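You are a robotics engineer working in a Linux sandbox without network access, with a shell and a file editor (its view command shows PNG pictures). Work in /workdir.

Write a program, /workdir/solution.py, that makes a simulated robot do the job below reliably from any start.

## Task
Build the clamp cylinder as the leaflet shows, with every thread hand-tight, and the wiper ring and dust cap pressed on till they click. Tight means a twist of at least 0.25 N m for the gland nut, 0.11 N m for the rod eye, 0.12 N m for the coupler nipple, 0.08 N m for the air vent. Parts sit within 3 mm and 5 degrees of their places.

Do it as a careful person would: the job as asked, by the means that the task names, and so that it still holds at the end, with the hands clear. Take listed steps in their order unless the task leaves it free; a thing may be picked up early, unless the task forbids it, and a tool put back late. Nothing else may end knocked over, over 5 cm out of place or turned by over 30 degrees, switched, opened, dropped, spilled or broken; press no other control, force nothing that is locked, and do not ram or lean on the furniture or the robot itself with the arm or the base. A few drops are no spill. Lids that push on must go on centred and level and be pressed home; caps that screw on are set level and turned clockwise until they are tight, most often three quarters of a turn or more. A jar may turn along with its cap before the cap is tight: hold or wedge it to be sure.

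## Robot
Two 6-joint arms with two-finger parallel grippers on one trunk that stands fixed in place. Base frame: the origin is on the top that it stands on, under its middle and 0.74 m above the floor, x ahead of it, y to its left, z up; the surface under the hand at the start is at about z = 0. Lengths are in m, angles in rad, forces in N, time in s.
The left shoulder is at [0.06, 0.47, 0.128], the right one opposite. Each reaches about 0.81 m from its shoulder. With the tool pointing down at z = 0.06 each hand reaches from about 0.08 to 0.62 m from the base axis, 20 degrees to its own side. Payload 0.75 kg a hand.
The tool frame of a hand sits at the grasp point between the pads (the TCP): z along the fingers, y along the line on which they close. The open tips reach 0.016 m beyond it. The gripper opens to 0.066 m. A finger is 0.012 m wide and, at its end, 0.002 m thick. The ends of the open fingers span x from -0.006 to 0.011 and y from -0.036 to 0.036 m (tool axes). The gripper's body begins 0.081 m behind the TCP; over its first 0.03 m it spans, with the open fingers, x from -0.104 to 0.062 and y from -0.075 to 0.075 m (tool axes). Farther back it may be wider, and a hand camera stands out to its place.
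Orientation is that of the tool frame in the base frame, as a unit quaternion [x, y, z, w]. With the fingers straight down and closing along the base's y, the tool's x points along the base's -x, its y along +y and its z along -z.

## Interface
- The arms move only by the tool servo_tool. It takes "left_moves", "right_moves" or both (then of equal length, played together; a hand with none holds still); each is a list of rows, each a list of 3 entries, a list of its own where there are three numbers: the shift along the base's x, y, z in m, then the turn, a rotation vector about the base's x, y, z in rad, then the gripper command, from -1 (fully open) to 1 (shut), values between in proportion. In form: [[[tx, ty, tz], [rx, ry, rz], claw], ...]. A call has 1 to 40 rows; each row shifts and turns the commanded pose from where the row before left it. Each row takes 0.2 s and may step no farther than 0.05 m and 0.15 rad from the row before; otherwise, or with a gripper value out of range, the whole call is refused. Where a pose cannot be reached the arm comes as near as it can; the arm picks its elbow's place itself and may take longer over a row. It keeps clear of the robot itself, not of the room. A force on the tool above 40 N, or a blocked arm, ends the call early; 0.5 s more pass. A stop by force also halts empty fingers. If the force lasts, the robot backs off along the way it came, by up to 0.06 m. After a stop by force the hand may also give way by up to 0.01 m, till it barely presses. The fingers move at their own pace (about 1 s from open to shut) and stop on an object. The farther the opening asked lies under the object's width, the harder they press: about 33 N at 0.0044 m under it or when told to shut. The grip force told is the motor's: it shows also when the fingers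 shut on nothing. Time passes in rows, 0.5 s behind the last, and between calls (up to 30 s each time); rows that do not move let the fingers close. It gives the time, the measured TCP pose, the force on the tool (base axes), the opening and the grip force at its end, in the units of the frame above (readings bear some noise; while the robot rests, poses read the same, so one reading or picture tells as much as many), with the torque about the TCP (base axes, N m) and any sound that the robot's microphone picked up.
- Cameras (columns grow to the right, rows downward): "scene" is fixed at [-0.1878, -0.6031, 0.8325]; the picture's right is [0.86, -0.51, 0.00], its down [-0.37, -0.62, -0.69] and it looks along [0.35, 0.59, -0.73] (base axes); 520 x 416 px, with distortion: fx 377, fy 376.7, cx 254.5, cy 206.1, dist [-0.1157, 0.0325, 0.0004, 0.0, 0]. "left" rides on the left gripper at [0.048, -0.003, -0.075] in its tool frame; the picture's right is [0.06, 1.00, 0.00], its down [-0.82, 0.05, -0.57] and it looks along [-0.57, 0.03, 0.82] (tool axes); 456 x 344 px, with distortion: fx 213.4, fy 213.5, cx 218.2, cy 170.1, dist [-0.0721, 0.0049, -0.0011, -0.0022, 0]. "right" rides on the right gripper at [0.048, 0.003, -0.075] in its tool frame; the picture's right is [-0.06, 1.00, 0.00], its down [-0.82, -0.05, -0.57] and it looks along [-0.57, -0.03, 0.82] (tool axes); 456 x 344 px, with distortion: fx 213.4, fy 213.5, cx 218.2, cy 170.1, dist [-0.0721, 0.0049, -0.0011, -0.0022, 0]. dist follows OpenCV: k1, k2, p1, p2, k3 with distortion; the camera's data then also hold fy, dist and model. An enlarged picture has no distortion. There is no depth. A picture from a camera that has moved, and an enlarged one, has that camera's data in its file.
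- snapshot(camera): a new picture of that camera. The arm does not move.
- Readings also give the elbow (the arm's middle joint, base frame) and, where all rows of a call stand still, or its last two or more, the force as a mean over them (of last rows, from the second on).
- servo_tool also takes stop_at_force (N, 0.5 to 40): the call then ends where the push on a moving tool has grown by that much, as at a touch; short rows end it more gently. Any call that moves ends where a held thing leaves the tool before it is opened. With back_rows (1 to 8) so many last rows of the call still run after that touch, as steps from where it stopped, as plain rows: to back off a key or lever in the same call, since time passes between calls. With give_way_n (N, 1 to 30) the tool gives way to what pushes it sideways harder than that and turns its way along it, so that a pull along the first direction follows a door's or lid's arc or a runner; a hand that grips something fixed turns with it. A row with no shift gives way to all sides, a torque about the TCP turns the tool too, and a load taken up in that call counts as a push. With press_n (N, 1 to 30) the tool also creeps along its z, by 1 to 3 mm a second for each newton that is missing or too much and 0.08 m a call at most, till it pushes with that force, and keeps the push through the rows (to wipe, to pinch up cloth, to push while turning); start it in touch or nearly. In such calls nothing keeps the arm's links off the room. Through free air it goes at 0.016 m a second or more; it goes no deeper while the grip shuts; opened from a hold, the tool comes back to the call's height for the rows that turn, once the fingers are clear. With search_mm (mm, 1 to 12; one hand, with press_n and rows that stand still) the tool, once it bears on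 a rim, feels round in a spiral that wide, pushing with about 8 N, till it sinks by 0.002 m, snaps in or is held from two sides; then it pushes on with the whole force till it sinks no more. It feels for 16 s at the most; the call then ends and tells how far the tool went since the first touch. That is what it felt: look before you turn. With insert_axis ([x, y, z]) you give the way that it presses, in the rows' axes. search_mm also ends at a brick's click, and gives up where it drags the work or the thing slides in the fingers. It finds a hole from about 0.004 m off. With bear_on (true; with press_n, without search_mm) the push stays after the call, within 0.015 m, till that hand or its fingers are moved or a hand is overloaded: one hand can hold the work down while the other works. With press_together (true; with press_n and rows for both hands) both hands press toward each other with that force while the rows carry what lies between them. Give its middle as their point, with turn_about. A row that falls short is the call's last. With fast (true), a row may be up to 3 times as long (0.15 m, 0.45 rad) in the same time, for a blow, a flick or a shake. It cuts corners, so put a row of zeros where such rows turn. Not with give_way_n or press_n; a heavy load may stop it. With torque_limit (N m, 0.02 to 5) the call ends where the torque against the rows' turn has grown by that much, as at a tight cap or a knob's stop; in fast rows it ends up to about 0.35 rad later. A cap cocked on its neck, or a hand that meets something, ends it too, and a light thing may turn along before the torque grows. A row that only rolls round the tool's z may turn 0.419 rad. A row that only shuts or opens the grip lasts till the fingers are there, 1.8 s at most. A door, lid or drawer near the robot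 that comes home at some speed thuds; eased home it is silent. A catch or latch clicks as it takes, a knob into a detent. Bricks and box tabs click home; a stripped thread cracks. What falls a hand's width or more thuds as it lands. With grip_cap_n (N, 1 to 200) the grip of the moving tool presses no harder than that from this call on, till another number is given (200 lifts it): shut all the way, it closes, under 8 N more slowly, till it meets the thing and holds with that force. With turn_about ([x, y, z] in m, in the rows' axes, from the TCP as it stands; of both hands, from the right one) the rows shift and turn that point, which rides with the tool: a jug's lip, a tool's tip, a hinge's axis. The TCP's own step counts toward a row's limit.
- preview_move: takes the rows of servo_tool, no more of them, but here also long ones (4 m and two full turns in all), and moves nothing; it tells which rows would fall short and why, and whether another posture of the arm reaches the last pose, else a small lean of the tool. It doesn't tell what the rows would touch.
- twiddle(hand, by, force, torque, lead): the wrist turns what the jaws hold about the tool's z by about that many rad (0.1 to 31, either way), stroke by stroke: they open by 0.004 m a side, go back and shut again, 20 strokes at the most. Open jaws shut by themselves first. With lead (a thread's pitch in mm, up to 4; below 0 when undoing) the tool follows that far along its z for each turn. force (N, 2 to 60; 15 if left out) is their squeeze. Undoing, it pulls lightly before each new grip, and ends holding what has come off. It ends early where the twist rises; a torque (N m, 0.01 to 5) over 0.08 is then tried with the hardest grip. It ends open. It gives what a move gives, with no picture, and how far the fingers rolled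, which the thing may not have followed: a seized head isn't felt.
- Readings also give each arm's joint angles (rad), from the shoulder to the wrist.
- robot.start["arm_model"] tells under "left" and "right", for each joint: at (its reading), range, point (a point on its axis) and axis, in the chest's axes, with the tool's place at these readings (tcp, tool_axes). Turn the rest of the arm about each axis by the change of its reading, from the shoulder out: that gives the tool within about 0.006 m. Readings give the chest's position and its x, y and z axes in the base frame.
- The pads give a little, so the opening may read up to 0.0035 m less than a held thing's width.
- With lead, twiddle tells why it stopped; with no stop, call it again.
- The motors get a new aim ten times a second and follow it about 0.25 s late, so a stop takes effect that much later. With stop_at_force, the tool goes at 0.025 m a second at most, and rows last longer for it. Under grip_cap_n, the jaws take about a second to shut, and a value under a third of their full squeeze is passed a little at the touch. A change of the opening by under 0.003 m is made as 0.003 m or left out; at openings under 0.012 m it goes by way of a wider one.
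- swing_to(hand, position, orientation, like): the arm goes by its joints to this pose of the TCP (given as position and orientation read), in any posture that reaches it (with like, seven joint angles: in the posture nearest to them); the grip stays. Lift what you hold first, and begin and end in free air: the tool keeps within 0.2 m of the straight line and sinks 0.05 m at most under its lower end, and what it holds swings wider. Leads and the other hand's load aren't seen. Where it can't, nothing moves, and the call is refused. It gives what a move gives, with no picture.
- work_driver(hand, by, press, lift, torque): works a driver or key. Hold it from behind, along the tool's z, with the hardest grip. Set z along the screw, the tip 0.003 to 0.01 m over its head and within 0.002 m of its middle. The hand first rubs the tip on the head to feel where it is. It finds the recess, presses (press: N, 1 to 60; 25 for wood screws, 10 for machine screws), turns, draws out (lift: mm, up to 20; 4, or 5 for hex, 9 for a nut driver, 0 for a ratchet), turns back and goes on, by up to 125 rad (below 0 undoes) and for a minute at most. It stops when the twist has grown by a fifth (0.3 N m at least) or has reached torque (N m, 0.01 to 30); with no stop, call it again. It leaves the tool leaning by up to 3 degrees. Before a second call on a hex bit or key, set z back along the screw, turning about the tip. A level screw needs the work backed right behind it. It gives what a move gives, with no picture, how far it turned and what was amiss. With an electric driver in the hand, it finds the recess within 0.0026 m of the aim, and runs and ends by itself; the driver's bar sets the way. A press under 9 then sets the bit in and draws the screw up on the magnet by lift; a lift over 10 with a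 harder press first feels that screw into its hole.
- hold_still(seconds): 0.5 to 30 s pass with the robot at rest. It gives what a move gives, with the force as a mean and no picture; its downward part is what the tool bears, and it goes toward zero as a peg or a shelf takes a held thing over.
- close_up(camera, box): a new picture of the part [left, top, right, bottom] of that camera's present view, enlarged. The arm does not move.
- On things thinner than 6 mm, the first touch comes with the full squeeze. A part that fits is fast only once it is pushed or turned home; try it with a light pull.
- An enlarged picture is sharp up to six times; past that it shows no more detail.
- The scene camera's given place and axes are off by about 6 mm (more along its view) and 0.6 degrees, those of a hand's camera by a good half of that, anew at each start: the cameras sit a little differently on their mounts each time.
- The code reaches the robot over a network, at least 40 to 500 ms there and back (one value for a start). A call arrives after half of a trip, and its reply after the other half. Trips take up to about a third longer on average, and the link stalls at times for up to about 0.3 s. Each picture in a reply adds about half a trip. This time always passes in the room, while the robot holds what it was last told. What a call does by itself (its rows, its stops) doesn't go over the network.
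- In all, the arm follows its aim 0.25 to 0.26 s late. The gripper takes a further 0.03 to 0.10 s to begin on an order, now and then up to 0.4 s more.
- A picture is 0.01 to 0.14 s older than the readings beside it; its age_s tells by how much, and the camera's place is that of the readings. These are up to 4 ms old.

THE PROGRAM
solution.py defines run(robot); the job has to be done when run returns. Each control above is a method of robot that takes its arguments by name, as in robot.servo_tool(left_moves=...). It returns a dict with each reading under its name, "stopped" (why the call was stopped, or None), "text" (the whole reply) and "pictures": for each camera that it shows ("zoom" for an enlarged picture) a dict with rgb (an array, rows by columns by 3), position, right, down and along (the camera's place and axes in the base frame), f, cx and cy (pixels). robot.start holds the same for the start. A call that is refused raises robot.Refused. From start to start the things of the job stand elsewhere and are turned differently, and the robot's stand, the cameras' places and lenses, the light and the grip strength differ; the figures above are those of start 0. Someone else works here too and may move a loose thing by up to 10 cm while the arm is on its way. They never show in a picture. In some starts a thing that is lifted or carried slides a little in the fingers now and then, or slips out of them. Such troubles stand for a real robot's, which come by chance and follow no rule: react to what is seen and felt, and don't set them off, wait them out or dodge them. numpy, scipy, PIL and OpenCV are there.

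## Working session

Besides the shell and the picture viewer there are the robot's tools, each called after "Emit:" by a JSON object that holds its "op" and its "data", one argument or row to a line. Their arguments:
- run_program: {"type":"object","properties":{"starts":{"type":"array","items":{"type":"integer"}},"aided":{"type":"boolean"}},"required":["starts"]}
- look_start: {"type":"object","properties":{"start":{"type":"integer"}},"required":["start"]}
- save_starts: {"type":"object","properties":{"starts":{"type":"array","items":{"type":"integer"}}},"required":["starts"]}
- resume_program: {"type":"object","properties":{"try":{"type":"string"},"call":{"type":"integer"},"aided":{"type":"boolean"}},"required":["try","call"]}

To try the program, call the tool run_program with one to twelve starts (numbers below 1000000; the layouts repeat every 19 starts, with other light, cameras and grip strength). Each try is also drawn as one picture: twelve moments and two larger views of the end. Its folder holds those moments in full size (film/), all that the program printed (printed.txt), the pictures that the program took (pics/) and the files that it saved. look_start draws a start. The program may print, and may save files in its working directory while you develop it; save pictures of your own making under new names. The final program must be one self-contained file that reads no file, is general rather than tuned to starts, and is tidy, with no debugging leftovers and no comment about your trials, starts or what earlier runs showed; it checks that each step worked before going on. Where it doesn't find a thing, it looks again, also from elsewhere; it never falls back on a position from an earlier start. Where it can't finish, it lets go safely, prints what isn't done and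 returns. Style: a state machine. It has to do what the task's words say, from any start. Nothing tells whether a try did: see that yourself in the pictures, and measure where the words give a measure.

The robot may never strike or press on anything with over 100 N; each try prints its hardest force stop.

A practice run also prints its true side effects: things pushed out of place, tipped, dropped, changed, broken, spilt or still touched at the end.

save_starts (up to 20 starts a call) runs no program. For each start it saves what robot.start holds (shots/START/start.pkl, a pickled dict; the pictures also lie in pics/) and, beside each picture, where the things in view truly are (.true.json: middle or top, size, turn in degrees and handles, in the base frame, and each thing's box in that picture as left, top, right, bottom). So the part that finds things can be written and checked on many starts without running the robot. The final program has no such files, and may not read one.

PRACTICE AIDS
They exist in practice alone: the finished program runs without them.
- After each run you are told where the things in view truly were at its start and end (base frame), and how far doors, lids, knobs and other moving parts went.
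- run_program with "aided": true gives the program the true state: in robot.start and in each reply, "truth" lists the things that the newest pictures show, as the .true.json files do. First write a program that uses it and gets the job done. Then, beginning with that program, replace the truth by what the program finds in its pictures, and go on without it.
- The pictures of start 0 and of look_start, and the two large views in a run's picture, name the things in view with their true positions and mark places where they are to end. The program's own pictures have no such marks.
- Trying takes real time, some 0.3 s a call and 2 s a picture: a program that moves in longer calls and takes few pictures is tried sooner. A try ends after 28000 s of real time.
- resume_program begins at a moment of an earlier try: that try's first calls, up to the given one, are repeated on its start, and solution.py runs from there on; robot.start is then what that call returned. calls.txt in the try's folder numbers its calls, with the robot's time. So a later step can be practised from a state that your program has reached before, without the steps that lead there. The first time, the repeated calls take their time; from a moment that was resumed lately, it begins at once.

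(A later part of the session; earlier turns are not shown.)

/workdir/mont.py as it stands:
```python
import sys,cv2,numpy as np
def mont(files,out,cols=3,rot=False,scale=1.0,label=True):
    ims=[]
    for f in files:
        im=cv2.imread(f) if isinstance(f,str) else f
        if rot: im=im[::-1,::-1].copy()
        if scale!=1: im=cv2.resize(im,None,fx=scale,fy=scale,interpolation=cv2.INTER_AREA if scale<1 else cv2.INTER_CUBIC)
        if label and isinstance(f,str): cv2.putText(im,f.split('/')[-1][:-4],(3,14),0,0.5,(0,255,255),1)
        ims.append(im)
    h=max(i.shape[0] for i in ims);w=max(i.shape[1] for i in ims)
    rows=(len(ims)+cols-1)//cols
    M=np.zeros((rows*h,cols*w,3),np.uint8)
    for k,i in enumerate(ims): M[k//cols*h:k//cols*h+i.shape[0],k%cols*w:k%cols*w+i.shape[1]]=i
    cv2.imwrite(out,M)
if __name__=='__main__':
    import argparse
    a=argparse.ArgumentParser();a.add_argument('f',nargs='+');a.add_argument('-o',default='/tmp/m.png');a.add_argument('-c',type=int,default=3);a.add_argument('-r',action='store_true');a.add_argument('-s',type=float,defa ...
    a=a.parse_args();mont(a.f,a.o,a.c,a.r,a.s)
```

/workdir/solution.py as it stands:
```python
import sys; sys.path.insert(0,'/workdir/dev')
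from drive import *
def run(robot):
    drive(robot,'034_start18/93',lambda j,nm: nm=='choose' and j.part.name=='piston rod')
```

View /tmp/a.png

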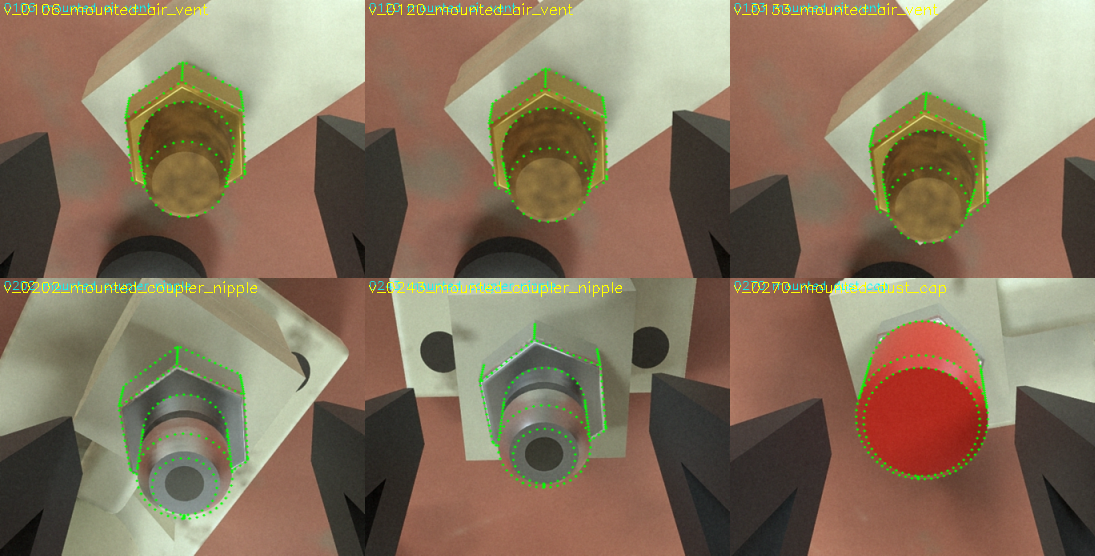

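```bash
cd /workdir && cat src/55_calib.py src/50_view.py; cat dev/harness.py; grep -n "rod" runs/0[23]*/solution.py | cut -c1-200 | head -20
```

```text
# ---------------------------------------------------------------- calibration

class Spot:
    """Where a thing stands or lies on the table, for as long as it stays there."""

    def __init__(self, pose):
        self.pose = pose


class Sighting:
    """A fit of a thing at a spot, boiled down to a weighted measure of its pose."""

    def __init__(self, fit, spot):
        view = fit.view
        self.arm, self.q, self.camera = view.arm, view.q, view.pose
        self.spot, self.pose = spot, fit.pose
        ray = fit.pose[:3, 3] - self.camera[:3, 3]
        sway = np.vstack([np.cross(np.eye(3), ray).T, np.eye(3)]) * 0.002
        doubt = sway @ sway.T + np.diag([0.3 * MM] * 3 + [0.01] * 3) ** 2
        doubt[:3, :3] += np.outer(ray, ray) * (0.004 + 0.02 / np.sqrt(fit.count)) ** 2
        soften = np.linalg.inv(np.eye(6) + fit.hessian @ doubt)
        values, vectors = np.linalg.eigh(soften @ fit.hessian)
        keep = values > 4
        self.root = vectors.T[keep] * np.sqrt(values[keep, None])
        self.bias = vectors.T[keep] @ soften @ fit.gradient / np.sqrt(values[keep])

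    def linearised(self):
        """Its weighted miss, and how that changes with joints, mount and spot."""
        tool, points, axes = self.arm.chain(self.q + self.arm.offsets)
        camera, place = tool @ self.arm.mount, self.spot.pose[:3, 3]
        points = np.vstack([points, np.tile(camera[:3, 3], (3, 1))])
        axes = np.vstack([axes, tool[:3, :3].T])
        turning = -np.c_[np.cross(axes, place - points), axes].T
        shifting = -np.vstack([tool[:3, :3], np.zeros((3, 3))])
        change = np.c_[turning[:, :6], shifting, turning[:, 6:], np.eye(6)[:, [0, 1, 5]]]
        then = self.camera @ inverse(camera)
        miss = self.root @ difference(then @ self.spot.pose, self.pose) + self.bias
        return miss, self.root @ np.kron(np.eye(2), then[:3, :3]) @ change


def calibrate(arms, sightings, rounds=3):
    """Adjusts joint offsets, camera mounts and spots to all the sightings."""
    spots = list(dict.fromkeys(sighting.spot for sighting in sightings))
    prior = np.repeat([0.03, 3 * MM, 0.005], [6, 3, 3]) ** -2.0
    first = 12 * len(arms)
    for _ in range(rounds if sightings else 0):
        state = np.concatenate([np.r_[arm.offsets, difference(arm.mount, arm.given_mount)]
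                                for arm in arms] + [np.zeros(3 * len(spots))])
        hessian = np.diag(np.r_[np.tile(prior, len(arms)), np.tile([1, 1, 10], len(spots))])
        gradient = hessian @ state
        rows = [sighting.linearised() for sighting in sightings]
        usual = max(8, 3 * np.median([miss @ miss for miss, _ in rows]))
        for sighting, (miss, change) in zip(sightings, rows):
            which = np.r_[12 * arms.index(sighting.arm) + np.arange(12),
                          first + 3 * spots.index(sighting.spot) + np.arange(3)]
            weight = 1 / (1 + miss @ miss / usual)
            hessian[np.ix_(which, which)] += weight * change.T @ change
            gradient[which] += weight * change.T @ miss
        step = np.linalg.solve(hessian, -gradient)
        for arm, part in zip(arms, step[:first].reshape(-1, 12)):
            arm.offsets, arm.mount = arm.offsets + part[:6], nudged(arm.mount, part[6:])
        for spot, (x, y, yaw) in zip(spots, step[first:].reshape(-1, 3)):
            spot.pose = nudged(spot.pose, np.array([x, y, 0, 0, 0, yaw]))
# ---------------------------------------------------------------- pictures

# Colours as log(red / green) and log(blue / green), less those of the table.
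TINTS = {"grey": (-0.38, 0.11), "green": (-0.7, -0.25), "blue": (-0.55, 0.6), "red": (0.5, 0.03),
         "brass": (-0.1, -0.42), "wood": (-0.19, -0.16)}


class View:
    """One picture of a hand camera, free of distortion."""

    def __init__(self, picture, arm):
        rgb = np.asarray(picture["rgb"])
        self.f, self.middle = picture["f"], np.array([picture["cx"], picture["cy"]])
        self.size = np.array(rgb.shape[1::-1])
        if "dist" in picture:
            lens = np.array([[self.f, 0, self.middle[0]], [0, picture["fy"], self.middle[1]], Z])
            ideal = np.array([[self.f, 0, self.middle[0]], [0, self.f, self.middle[1]], Z])
            rgb = cv2.undistort(rgb, lens, np.array(picture["dist"], float), None, ideal)
        self.rgb = rgb
        self.tones = cv2.GaussianBlur(np.sqrt(rgb.astype(np.float32) / 255), (0, 0), 0.8)
        self.arm, self.q, self.gap = arm, arm.q_of(picture), arm.gap
        self.slopes, self.tints = {}, {}
        logs = np.log(cv2.GaussianBlur(rgb.astype(np.float32), (0, 0), 0.8) + 4)
        colour = logs[..., ::2] - logs[..., 1:2]
        reddish = (abs(colour - [0.5, -0.17]) < 0.24).all(-1) & (rgb[..., 0] > 70)
        if "dist" in picture and reddish.mean() > 0.08:
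            arm.table_colour = np.median(colour[reddish], axis=0)
        self.colour = (colour - arm.table_colour).astype(np.float32)

    @property
    def tool(self):
        return self.arm.tool_at(self.q)

    @property
    def pose(self):
        return self.tool @ self.arm.mount

    def fingers(self):
        tool = self.tool
        return [(shape, tool @ pose) for shape, pose in fingers(self.gap)]

    def project(self, points):
        seen = carry(inverse(self.pose), points)
        return seen[..., :2] / np.maximum(seen[..., 2:], 2 * MM) * self.f + self.middle

    def rays(self, pixels):
        slopes = (np.asarray(pixels, float) - self.middle) / self.f
        return np.concatenate([slopes, np.ones_like(slopes[..., :1])], -1) @ self.pose[:3, :3].T

    def on_level(self, pixels, height):
        """Where the rays through some pixels meet a level plane."""
        rays, eye = self.rays(pixels), self.pose[:3, 3]
        return eye + rays * (height - eye[2]) / np.minimum(rays[..., 2:], -1e-3)

    def pixel_size(self, point):
        return carry(inverse(self.pose), point)[2] / self.f

    def contains(self, pixels, margin=4):
        return ((pixels > margin) & (pixels < self.size - 1 - margin)).all(-1)

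    def tint(self, name):
        """How strongly each pixel shows a tint, from 0 to 1."""
        if name not in self.tints:
            if name == "table":
                strength = np.clip(2 - norm(self.colour, axis=-1) / 0.1, 0, 1)
            else:
                pure = np.array(TINTS[name])
                along = self.colour @ pure / (pure @ pure)
                aside = abs(self.colour @ [-pure[1], pure[0]]) / (pure @ pure)
                strength = np.clip((along - 0.3) / 0.45, 0, 1) \
                    * np.clip((0.65 - aside / np.maximum(along, 0.3)) / 0.25, 0, 1)
            self.tints[name] = strength.astype(np.float32)
        return self.tints[name]

    def cover(self, bodies):
        """The mask of the pixels that the bodies cover."""
        mask = np.zeros(self.size[::-1], np.uint8)
        to_camera = inverse(self.pose)
        for shape, pose in bodies:
            for solid in shape:
                points = carry(pose, solid.points)
                points = points[carry(to_camera, points)[:, 2] > 5 * MM]
                if len(points) > 2 and not solid.cut:
                    corners = self.project(points).clip(-2e4, 2e4).round().astype(np.int32)
                    cv2.fillConvexPoly(mask, cv2.convexHull(corners), 1)
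        return mask

    def outline(self, shape, pose, others=()):
        """The visible edge points of a body, with their pixels and normals."""
        eye = self.pose[:3, 3]
        spacing = max(1.2 * MM, 6 * self.pixel_size(pose[:3, 3]))
        edges = [solid.edges(carry(inverse(pose), eye), spacing) for solid in shape]
        points, directions = map(np.vstack, zip(*edges))
        points, directions = carry(pose, points), directions @ pose[:3, :3].T
        pixels = self.project(points)
        tangents = self.project(points + directions * 0.1 * MM) - pixels
        shown = self.contains(pixels)
        shown[shown] = ~hidden(points[shown], eye, [(shape, pose), *self.fingers(), *others])
        return points[shown], pixels[shown], unit(tangents[shown] @ [[0, 1], [-1, 0]])

    def find_edges(self, pixels, normals, reach):
        """The offset of the best edge along each normal, and its weight."""
        half = int(np.ceil(2 * reach)) + 3
        offsets = np.arange(-half, half + 1) * 0.5
        profiles = 0
        for aside in (-1.5, 0, 1.5):
            probes = ((pixels + aside * normals @ [[0, 1], [-1, 0]])[:, None]
                      + normals[:, None] * offsets[:, None]).astype(np.float32)
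            profiles = profiles + cv2.remap(self.tones, probes, None, cv2.INTER_LINEAR,
                                            borderMode=cv2.BORDER_REPLICATE) / 3
        slope = norm(profiles[:, 2:] - profiles[:, :-2], axis=2)
        before, here, after = slope[:, :-2], slope[:, 1:-1], slope[:, 2:]
        offsets = offsets[2:-2]
        merit = ((here >= after) & (here > before)) * np.minimum(here, 0.06) \
            * np.exp(-0.5 * (offsets / (0.6 * reach)) ** 2)
        best = np.arange(len(pixels)), merit.argmax(1)
        bow = np.minimum(before[best] - 2 * here[best] + after[best], -1e-9)
        weights = np.clip((here[best] - 0.008) / 0.03, 0, 1) * (merit[best] > 0)
        shifts = np.clip(0.25 * (before[best] - after[best]) / bow, -0.5, 0.5)
        return offsets[best[1]] + shifts, weights

    def agreement(self, pixels, normals, shifts, blur):
        """For each shift, how well the picture's edges run along an outline (up to 1)."""
        if blur not in self.slopes:
            tones = cv2.GaussianBlur(self.tones, (0, 0), blur) if blur else self.tones
            dx, dy = (cv2.Sobel(tones, cv2.CV_32F, *d) * np.hypot(1, blur) / 8 for d in ((1, 0), (0, 1)))
            self.slopes[blur] = np.dstack([(dx * dx).sum(2), (dx * dy).sum(2), (dy * dy).sum(2)])
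        probes = (shifts[:, None] + pixels).astype(np.float32)
        xx, xy, yy = np.moveaxis(cv2.remap(self.slopes[blur], probes, None, cv2.INTER_LINEAR), -1, 0)
        u, v = normals.T
        across = np.maximum(xx * u * u + 2 * xy * u * v + yy * v * v, 0)
        energy = xx + yy + 1e-9
        return ((2 * (across / energy) ** 2 - 0.75) / 1.25 * energy / (energy + 0.012 ** 2)).mean(1)

    def filling(self, tint, body, others, shifts):
        """For each shift, how well a tint fills a body's silhouette and ends there (up to 1)."""
        inside, blocked = self.cover([body]), self.cover([*self.fingers(), *others])
        width = max(2.5, 0.14 * np.sqrt(inside.sum()))
        around = cv2.distanceTransform(1 - inside, cv2.DIST_L2, 3)
        means = []
        for mask in (inside > 0, (around > 1) & (around < 1 + width)):
            pixels = np.argwhere(mask & (blocked == 0))[:, ::-1]
            if len(pixels) < 10:
                return np.zeros(len(shifts))
            pixels = pixels[np.linspace(0, len(pixels) - 1, 199).astype(int)]
            probes = (shifts[:, None] + pixels).astype(np.float32)
            means.append(cv2.remap(self.tint(tint), probes, None, cv2.INTER_NEAREST).mean(1))
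        return means[0] - means[1]


class Fit:
    """A body's pose, drawn onto the edges in a view.

    The spread tells how far the pose may be from the first guess: shifts along
    and turns about the given axes.
    """

    def __init__(self, view, shape, guess, spread, others=(), axes=np.eye(3), reach=2 * MM):
        self.view, self.pose, self.score, self.count = view, guess, 0.0, 0
        scale = max(min(view.pixel_size(carry(guess, solid.centre)) for solid in shape), 0.02 * MM)
        prior = np.kron(np.eye(2), axes.T) / np.array(spread)[:, None]
        fine = max(1.5, 0.4 * MM / scale)
        for reach in np.geomspace(max(reach / scale, 2 * fine), fine, 5):
            points, pixels, normals = view.outline(shape, self.pose, others)
            if len(points) < 12:
                self.score = 0.0
                return
            offsets, weights = view.find_edges(pixels, normals, reach)
            jacobian = self.jacobian(points, normals)
            step, drift = np.zeros(6), prior @ difference(self.pose, guess)
            for _ in range(4):
                misses = jacobian @ step - offsets
                trust = weights / (1 + (4 * misses / reach) ** 2) / (0.8 * reach) ** 2
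                self.hessian = jacobian.T @ (jacobian * trust[:, None])
                self.gradient = jacobian.T @ (trust * misses)
                change = np.linalg.solve(self.hessian + prior.T @ prior,
                                         -self.gradient - prior.T @ (drift + prior @ step))
                step += change
            self.gradient += self.hessian @ change
            self.pose = nudged(self.pose, step)
        _, pixels, normals = view.outline(shape, self.pose, others)
        self.count = len(pixels)
        if self.count:
            self.score = view.agreement(pixels, normals, np.zeros((1, 2)), 0)[0]

    def jacobian(self, points, normals):
        """How a nudge of the pose moves the edge points along their normals."""
        camera = self.view.pose
        seen = carry(inverse(camera), points)
        pulls = np.c_[normals, -(normals * seen[:, :2]).sum(1) / seen[:, 2]]
        pulls = pulls * self.view.f / seen[:, 2:] @ camera[:3, :3].T
        return np.c_[pulls, np.cross(points - self.pose[:3, 3], pulls)]
"""dev only: logs calls and pictures"""
import pickle,numpy as np,cv2,time
np.set_printoptions(precision=4,suppress=True,linewidth=200)
class Logged:
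    def __init__(s,robot):
        s._r=robot;s.start=robot.start;s.Refused=robot.Refused;s.f=open('log.pkl','wb');s.n=0;s.put('start',{},robot.start)
    def put(s,name,a,r):
        r=dict(r)
        if r.get('pictures'):
            r['pictures']={k:dict(p,rgb=cv2.imencode('.png',np.asarray(p['rgb']))[1]) for k,p in r['pictures'].items()}
        pickle.dump((s.n,name,a,r),s.f);s.f.flush()
    def __getattr__(s,name):
        def f(**a):
            r=getattr(s._r,name)(**a);s.n+=1;s.put(name,a,r);return r
        return f
def load(d):
    f=open(d+'/log.pkl','rb');out=[]
    while 1:
        try: e=pickle.load(f)
        except EOFError: return out
        for p in (e[3].get('pictures') or {}).values(): p['rgb']=cv2.imdecode(p['rgb'],1)
        out.append(e)
def spy_match(sol):
    m0=sol.match
    def m(view,thing,guesses,*a):
        f=m0(view,thing,guesses,*a)
        if view.f>220: print('   zoom',view.arm.link.robot.n,thing.name,'-' if f is None else f'q{f.quality:.2f} e{f.score:.2f} n{f.count} {sol.carry(f.pose,thing.centre).round(3)}')
        return f
    sol.match=m
def save(w,name,extra=None):
    r=w.link.robot;w.link.robot=None;pickle.dump((r.n,w,extra),open(f'ck_{name}_{r.n}.pkl','wb'));w.link.robot=r
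def restore(robot,path):
    import glob
    n,w,extra=pickle.load(open(glob.glob('/workdir/runs/'+path+'*.pkl')[0],'rb'));w.link.robot=Logged(robot);w.link.robot.n=n;w.link.last.update(robot.start);return w
_log=None
def log(*a):
    global _log
    if _log is None: _log=open('dbg.txt','a')
    print(*a,file=_log,flush=True)
def mm(x): return (np.asarray(x)*1e3).round(1)
def shot(view,bodies,name,others=(),sc=1):
    im=cv2.resize(view.rgb[:,:,::-1].copy(),None,fx=sc,fy=sc)
    for sh,P in bodies:
        for u in view.outline(sh,P,others)[1]: cv2.circle(im,tuple(np.round(((u+.5)*sc-.5)*16).astype(int)),16,(0,255,0),-1,cv2.LINE_AA,4)
    cv2.putText(im,name,(4,14),0,.5,(255,255,0),1);cv2.imwrite(f'v_{name.replace(" ","_")}.png',im)
def spy(sol,draw=True):
    m0=sol.match
    def m(view,thing,guesses,reach,spread,others,*a,**k):
        f=m0(view,thing,guesses,reach,spread,others,*a,**k)
        if view.f>220:
            n=view.arm.link.robot.n
            log('   zoom',n,thing.name,'-' if f is None else f'q{f.quality:.2f} e{f.score:.2f} n{f.count} {mm(sol.carry(f.pose,thing.centre))}',mm(sol.difference(f.pose,guesses[0])) if f and len(guesses)==1 else '')
            if draw and len(guesses)==1: shot(view,[(thing.shape,f.pose if f else guesses[0])],f'{n:04d} {thing.name}',others)
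        return f
    sol.match=m
    c0=sol.Link.call
    def c(s,control,**a):
        r=c0(s,control,**a)
        if control not in('snapshot','close_up'):
            side=a.get('hand') or ('left' if 'left_moves' in a else 'right')
            log('  ',s.robot.n,f"t{r['time']:.0f}",control[:5],side[0],len(a.get(side+'_moves',[])),{k:v for k,v in a.items() if 'moves' not in k and k!='hand'} or '',mm(r[side+'_position']),'F',' '.join(f'{x:.0f}' for x in r[side+'_ft_force']),'Tz',r[side+'_ft_torque'][2],'roll',r[side+'_joint angles'][6],'gap',round(r[side+'_finger_gap']*1e3,1),round(r[side+'_grip_force']),r['stopped'] or '',' '.join(l for l in r['text'].split('\n') if not l.startswith(('time','left','right','chest','pictures','stopped')))[:300],{k:v for k,v in r.items() if not k.startswith(('left','right','chest','stopped')) and k not in('time','text','pictures','truth')} or '')
        return r
    sol.Link.call=c
runs/024_start10/solution.py:8:    t=T['rod seal'];pick(w,R,t)
runs/028_start10/solution.py:5:    GR['rod seal']=(30,2,2.5,200)
runs/028_start10/solution.py:6:    t=T['rod seal'];pick(w,R,t)
runs/031_start10/solution.py:18:    R.set_gap(40*MM);R.line(raised(R.tool,.06));seat(w,R,t);seat(w,R,T['piston rod'])
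runs/037_start18/solution.py:4:    drive(robot,'034_start18/93',lambda j,nm: nm=='choose' and j.part.name=='piston rod')
```

```bash
cd /workdir; ls dev; grep -n "piston rod" dev/*.py | grep -v "^dev/sol.py" | cut -c1-240 | head -20; grep -h "piston rod" runs/0[12]*/solution.py | cut -c1-240 | head
```

```text
__pycache__
drive.py
ed.py
exp.py
fake.py
harness.py
kin.py
lab.py
plan_survey.py
replay.py
shapefit.py
shapes.py
sol.py
t1.py
t10.py
t11.py
t12.py
t13.py
t2.py
t20.py
t21.py
t22.py
t23.py
t24.py
t25.py
t26.py
t27.py
t28.py
t3.py
t4.py
t5.py
t6.py
t7.py
t8.py
t9.py
vis.py
xlib.py
dev/exp.py:4:GR={"piston rod":(18,90,2.5,200),"stop tube":(26,10,2.5,200),"return spring":(35.4,22,2.5,15),"guide bush":(46,11,2.5,200),"rod seal":(30,2,2.5,4),
dev/exp.py:28:    rise=max(0.045,t.size[2]-tips*MM+0.012) if t.name!='piston rod' else .085
dev/t13.py:3:names=['air vent','coupler nipple','dust cap','piston rod','stop tube','return spring','guide bush','rod seal','gland nut','wiper ring','rod eye']
dev/t21.py:2:for s,n in [(0,'air vent'),(2,'dust cap'),(2,'piston rod'),(3,'coupler nipple'),(3,'rod seal'),(4,'coupler nipple'),(4,'rod eye'),(6,'coupler nipple'),(6,'piston rod'),(7,'stop tube'),(7,'wiper ring'),(9,'coupler nipple'),(10,'
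    t=T['piston rod'];pick(w,L,t);save(w,'rod')
    T['piston rod'].local=frame(Z*.0245)
    stage(L,G,[60,0],stop_at_force=8);release(w,L,t,80,8);t.local=frame(Z*.0385);look(w,L,T['piston rod'],'tube in');save(w,'tubein')
    stage(L,G,[40,0],stop_at_force=8);release(w,L,t,80,8);t.local=frame(Z*.0385);look(w,L,T['piston rod'],'spring in');save(w,'springin')
```

```bash
cd /workdir && cat dev/shapefit.py | head -60; cat src/20_solids.py | sed -n 1,155p; python3 mont.py runs/037_start18/v_0136* runs/037_start18/v_0144* runs/037_start18/v_0154* runs/037_start18/v_0163* runs/037_start18/v_0174* runs/037_start18/v_0183* -c 3 -s 1.3 -o /tmp/a.png
```

```text
from shapes import *
import sys;sys.path.insert(0,'/workdir');from mont import mont
def fingermask(v):
    g=v.rgb.max(2)<75
    g=cv2.morphologyEx(g.astype(np.uint8),cv2.MORPH_OPEN,np.ones((9,9)))
    n,l,st,_=cv2.connectedComponentsWithStats(g);m=np.zeros(g.shape,np.uint8)
    for i in range(1,n):
        x,y,w,h,a=st[i]
        if (x==0 or x+w==v.w or y+h==v.h) and a>500: m[l==i]=1
    return cv2.dilate(m,np.ones((9,9)))>0
def shapefit(files,make,g0,fixed,W,out,reaches=(10,8,6,4,3,3,2,2,2),rprior=0.03,sr=60,cols=4,sc=1):
    names=[k for k in g0 if k not in fixed];g=dict(g0)
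    V=[View(loadpic(f)) for f in files];Ms=[];M0=[]
    mk=lambda g:make(type('G',(),g))
    for v,w in zip(V,W if isinstance(W,list) else [W]*len(V)):
        v.mask=fingermask(v)
        M=inv(v.T)@w;M0.append(M.copy())
        for r,st in((sr,2),(6,1)):
            v.mask,mm=None,v.mask
            _,P,uv,n=samples(v,mk(g),M);v.mask=mm;sh,_=shift_search(v,uv,n,r,st)
            M=M.copy();M[:2,3]+=sh/v.f*M[2,3]
        Ms.append(M)
    for reach in reaches:
        sh=mk(g);D=[]
        for v,M in zip(V,Ms):
            i,P,uv,n=samples(v,sh,M);off,w=search(v,uv,n,reach);D.append((i,uv+n*off[:,None],n,w,inv(M)[:3,3]))
        cnt=len(edges(sh,D[0][4])[0])
        def res(x):
            s=mk({**g,**dict(zip(names,x[6*len(V):]))});R=[]
            for j,(v,M,(i,G,n,w,eye)) in enumerate(zip(V,Ms,D)):
                M2=M@expT(x[6*j:6*j+6]);P=edges(s,eye)[0]
                assert len(P)==cnt
                R+=[w*((v.px(ap(M2,P[i]))-G)*n).sum(1),logR(M2[:3,:3]@M0[j][:3,:3].T)/rprior,(M2[:3,3]-M0[j][:3,3])/0.01]
            R.append((x[6*len(V):]-[g0[k] for k in names])/1.5)
            return np.concatenate(R)
        r=least_squares(res,np.r_[np.zeros(6*len(V)),[g[k] for k in names]],loss='cauchy',f_scale=reach/4,x_scale='jac',max_nfev=8)
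        Ms=[M@expT(r.x[6*j:6*j+6]) for j,M in enumerate(Ms)];g.update(zip(names,r.x[6*len(V):]))
    print({k:round(float(x),2) for k,x in g.items()},'med',np.median(np.abs(r.fun[r.fun!=0])).round(2),'depth',[round((M[2,3]-m[2,3])*1e3,1) for M,m in zip(Ms,M0)])
    ims=[draw(v,[(mk(g),M)],sc) for v,M in zip(V,Ms)]
    if out: mont(ims,out,cols)
    return ims
Z=lambda *n,r='007_start0':[f'/workdir/runs/{r}/pics/{i:03d}_zoom.png' for i in n]
def rect(v,o,ex,ey,w,h,s=10,grid=5):
    X,Y=np.meshgrid((np.arange(int(w*s))/s-w/2)*1e-3,(h/2-np.arange(int(h*s))/s)*1e-3)
    uv=v.proj(np.array(o)+X[...,None]*ex+Y[...,None]*ey).astype(np.float32)
    im=cv2.remap(v.rgb[:,:,::-1].copy(),uv[...,0],uv[...,1],cv2.INTER_CUBIC)
    o=im.copy()
    for k in range(0,w,grid): cv2.line(o,(int(k*s),0),(int(k*s),int(h*s)),(255,255,0),1)
    for k in range(0,h,grid): cv2.line(o,(0,int(k*s)),(int(w*s),int(k*s)),(255,255,0),1)
    return cv2.addWeighted(im,.7,o,.3,0)
# ---------------------------------------------------------------- solids

def along_line(a, b, spacing):
    """Evenly spread points on a line, and its direction at each."""
    count = int(round(norm(b - a) / spacing))
    share = (np.arange(count)[:, None] + 0.5) / max(count, 1)
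    return a + share * (b - a), np.tile(unit(b - a), (count, 1))


class Lathe:
    """A turned solid, or a bore if cut; the profile lists (radius, height) in mm."""

    def __init__(self, profile, at=(0, 0, 0), turn=(0, 0, 0), cut=False):
        self.profile = np.array(profile, float) * MM
        self.pose = frame(np.array(at) * MM, rot(turn))
        self.local = inverse(self.pose)
        self.cut = cut
        low, high = self.profile[0, 1], self.profile[-1, 1]
        self.centre = carry(self.pose, Z * (low + high) / 2)
        self.radius = np.hypot(self.profile[:, 0].max(), (high - low) / 2)
        self.points = self.skin(4 * MM)

    def gap(self, points):
        """Roughly the distance to the surface, negative inside."""
        x, y, z = np.moveaxis(carry(self.local, points), -1, 0)
        radii, heights = self.profile.T
        beyond = np.maximum(heights[0] - z, z - heights[-1])
        return np.maximum(np.hypot(x, y) - np.interp(z, heights, radii), beyond)

    def edges(self, eye, spacing):
        """Points and directions of its rims, and of its outline from the eye."""
        found = []
        for radius, height in self.profile:
            count = max(12, int(2 * PI * radius / spacing))
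            a = np.arange(count) * 2 * PI / count
            ring = np.c_[np.cos(a), np.sin(a), 0 * a]
            found.append((radius * ring + Z * height, np.cross(Z, ring)))
        eye = carry(self.local, eye)
        for (r0, z0), (r1, z1) in zip(self.profile, self.profile[1:]):
            if self.cut or z1 - z0 < spacing:
                continue
            level = r0 + (r1 - r0) / (z1 - z0) * (eye[2] - z0)
            half = np.arccos(np.clip(level / (norm(eye[:2]) + 1e-9), -1, 1))
            for a in heading(eye) + np.array([-half, half]):
                out = np.array([np.cos(a), np.sin(a), 0])
                found.append(along_line(r0 * out + Z * z0, r1 * out + Z * z1, spacing))
        points, directions = map(np.vstack, zip(*found))
        return carry(self.pose, points), directions @ self.pose[:3, :3].T

    def skin(self, spacing):
        """Points all over its surface."""
        radii, heights = self.profile.T
        levels = np.r_[heights, np.arange(heights[0], heights[-1], 2 * spacing)[1:]]
        radii = np.r_[radii, np.interp(levels[len(radii):], heights, radii)]
        count = 4 * int(np.clip(PI * radii.max() / spacing / 2, 3, 6))
        angles = np.arange(count) * 2 * PI / count
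        rings = [np.c_[r * np.cos(angles), r * np.sin(angles), np.full(count, z)]
                 for r, z in zip(radii, levels)]
        return carry(self.pose, np.vstack(rings))


class Block:
    """The convex solid around some corners, given in mm."""

    cut = False

    def __init__(self, corners):
        self.corners = np.array(corners, float) * MM
        hull = ConvexHull(self.corners)
        self.planes = np.unique(hull.equations.round(6), axis=0)
        self.lines = [
            self.corners[np.intersect1d(hull.simplices[i], hull.simplices[j])]
            for i, around in enumerate(hull.neighbors) for j in around
            if i < j and hull.equations[i, :3] @ hull.equations[j, :3] < 0.98]
        self.centre = self.corners.mean(0)
        self.radius = norm(self.corners - self.centre, axis=1).max()
        self.points = self.skin(4 * MM)

    def gap(self, points):
        return (points @ self.planes[:, :3].T + self.planes[:, 3]).max(-1)

    def edges(self, eye, spacing):
        return tuple(map(np.vstack, zip(*(along_line(a, b, spacing) for a, b in self.lines))))

    def skin(self, spacing):
        return np.vstack([self.corners, self.edges(None, spacing)[0]])


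def box(xs, ys, zs):
    return Block(grid(xs, ys, zs))


def prism(sides, across, zs):
    """A regular prism with a pair of flats facing along y."""
    angles = PI / 2 + (np.arange(sides) + 0.5) * 2 * PI / sides
    radius = across / 2 / np.cos(PI / sides)
    return Block([(radius * np.cos(a), radius * np.sin(a), z) for a in angles for z in zs])


def bore(radius, low, high, at=(0, 0, 0), turn=(0, 0, 0)):
    return Lathe([(radius, low), (radius, high)], at, turn, cut=True)


def within(shape, points):
    """Which points lie inside a shape, which is a list of solids."""
    inside = np.zeros(points.shape[:-1], bool)
    for solid in sorted(shape, key=lambda solid: solid.cut):
        near = ((points - solid.centre) ** 2).sum(-1) < (solid.radius + MM) ** 2
        if near.any():
            gap = solid.gap(points[near])
            if solid.cut:
                inside[near] &= gap > 0.1 * MM
            else:
                inside[near] |= gap < -0.1 * MM
    return inside


SIGHT_STEPS = np.cumsum(np.linspace(0.4, 5, 90)) * MM


def hidden(points, eye, bodies):
    """Which points the bodies, pairs of shape and pose, hide from the eye."""
    rays, lengths = unit(eye - points), norm(eye - points, axis=1)
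    blocked = np.zeros(len(points), bool)
    for shape, pose in bodies:
        centres = carry(pose, [solid.centre for solid in shape])[:, None] - points
        radii = np.array([solid.radius for solid in shape])[:, None]
        ahead = np.clip((centres * rays).sum(-1), 0, lengths)
        near = norm(centres - ahead[..., None] * rays, axis=-1) < radii
        which = np.flatnonzero(near.any(0) & ~blocked)
        if len(which):
            first = np.where(near, np.maximum(ahead - radii, 0), np.inf).min(0)[which]
            steps = np.minimum(first[:, None] + SIGHT_STEPS, lengths[which, None])
            probes = points[which, None] + rays[which, None] * steps[..., None]
            blocked[which] = within(shape, carry(inverse(pose), probes)).any(1)
    return blocked


def clearance(points, bodies, enough=0.03):
    """The least gap between the points and the bodies, up to enough."""
    least = enough
    for shape, pose in bodies:
        local = carry(inverse(pose), points)
        low, high = local.min(0), local.max(0)
        for solid in shape:
            off = norm(solid.centre - np.clip(solid.centre, low, high))
            if not solid.cut and off < solid.radius + least:
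                least = min(least, solid.gap(local).min())
    return least


def gaps(points, bodies):
    """The gap between each point and the nearest of the bodies."""
    return np.min([solid.gap(carry(inverse(pose), points))
                   for shape, pose in bodies for solid in shape if not solid.cut], axis=0)
```

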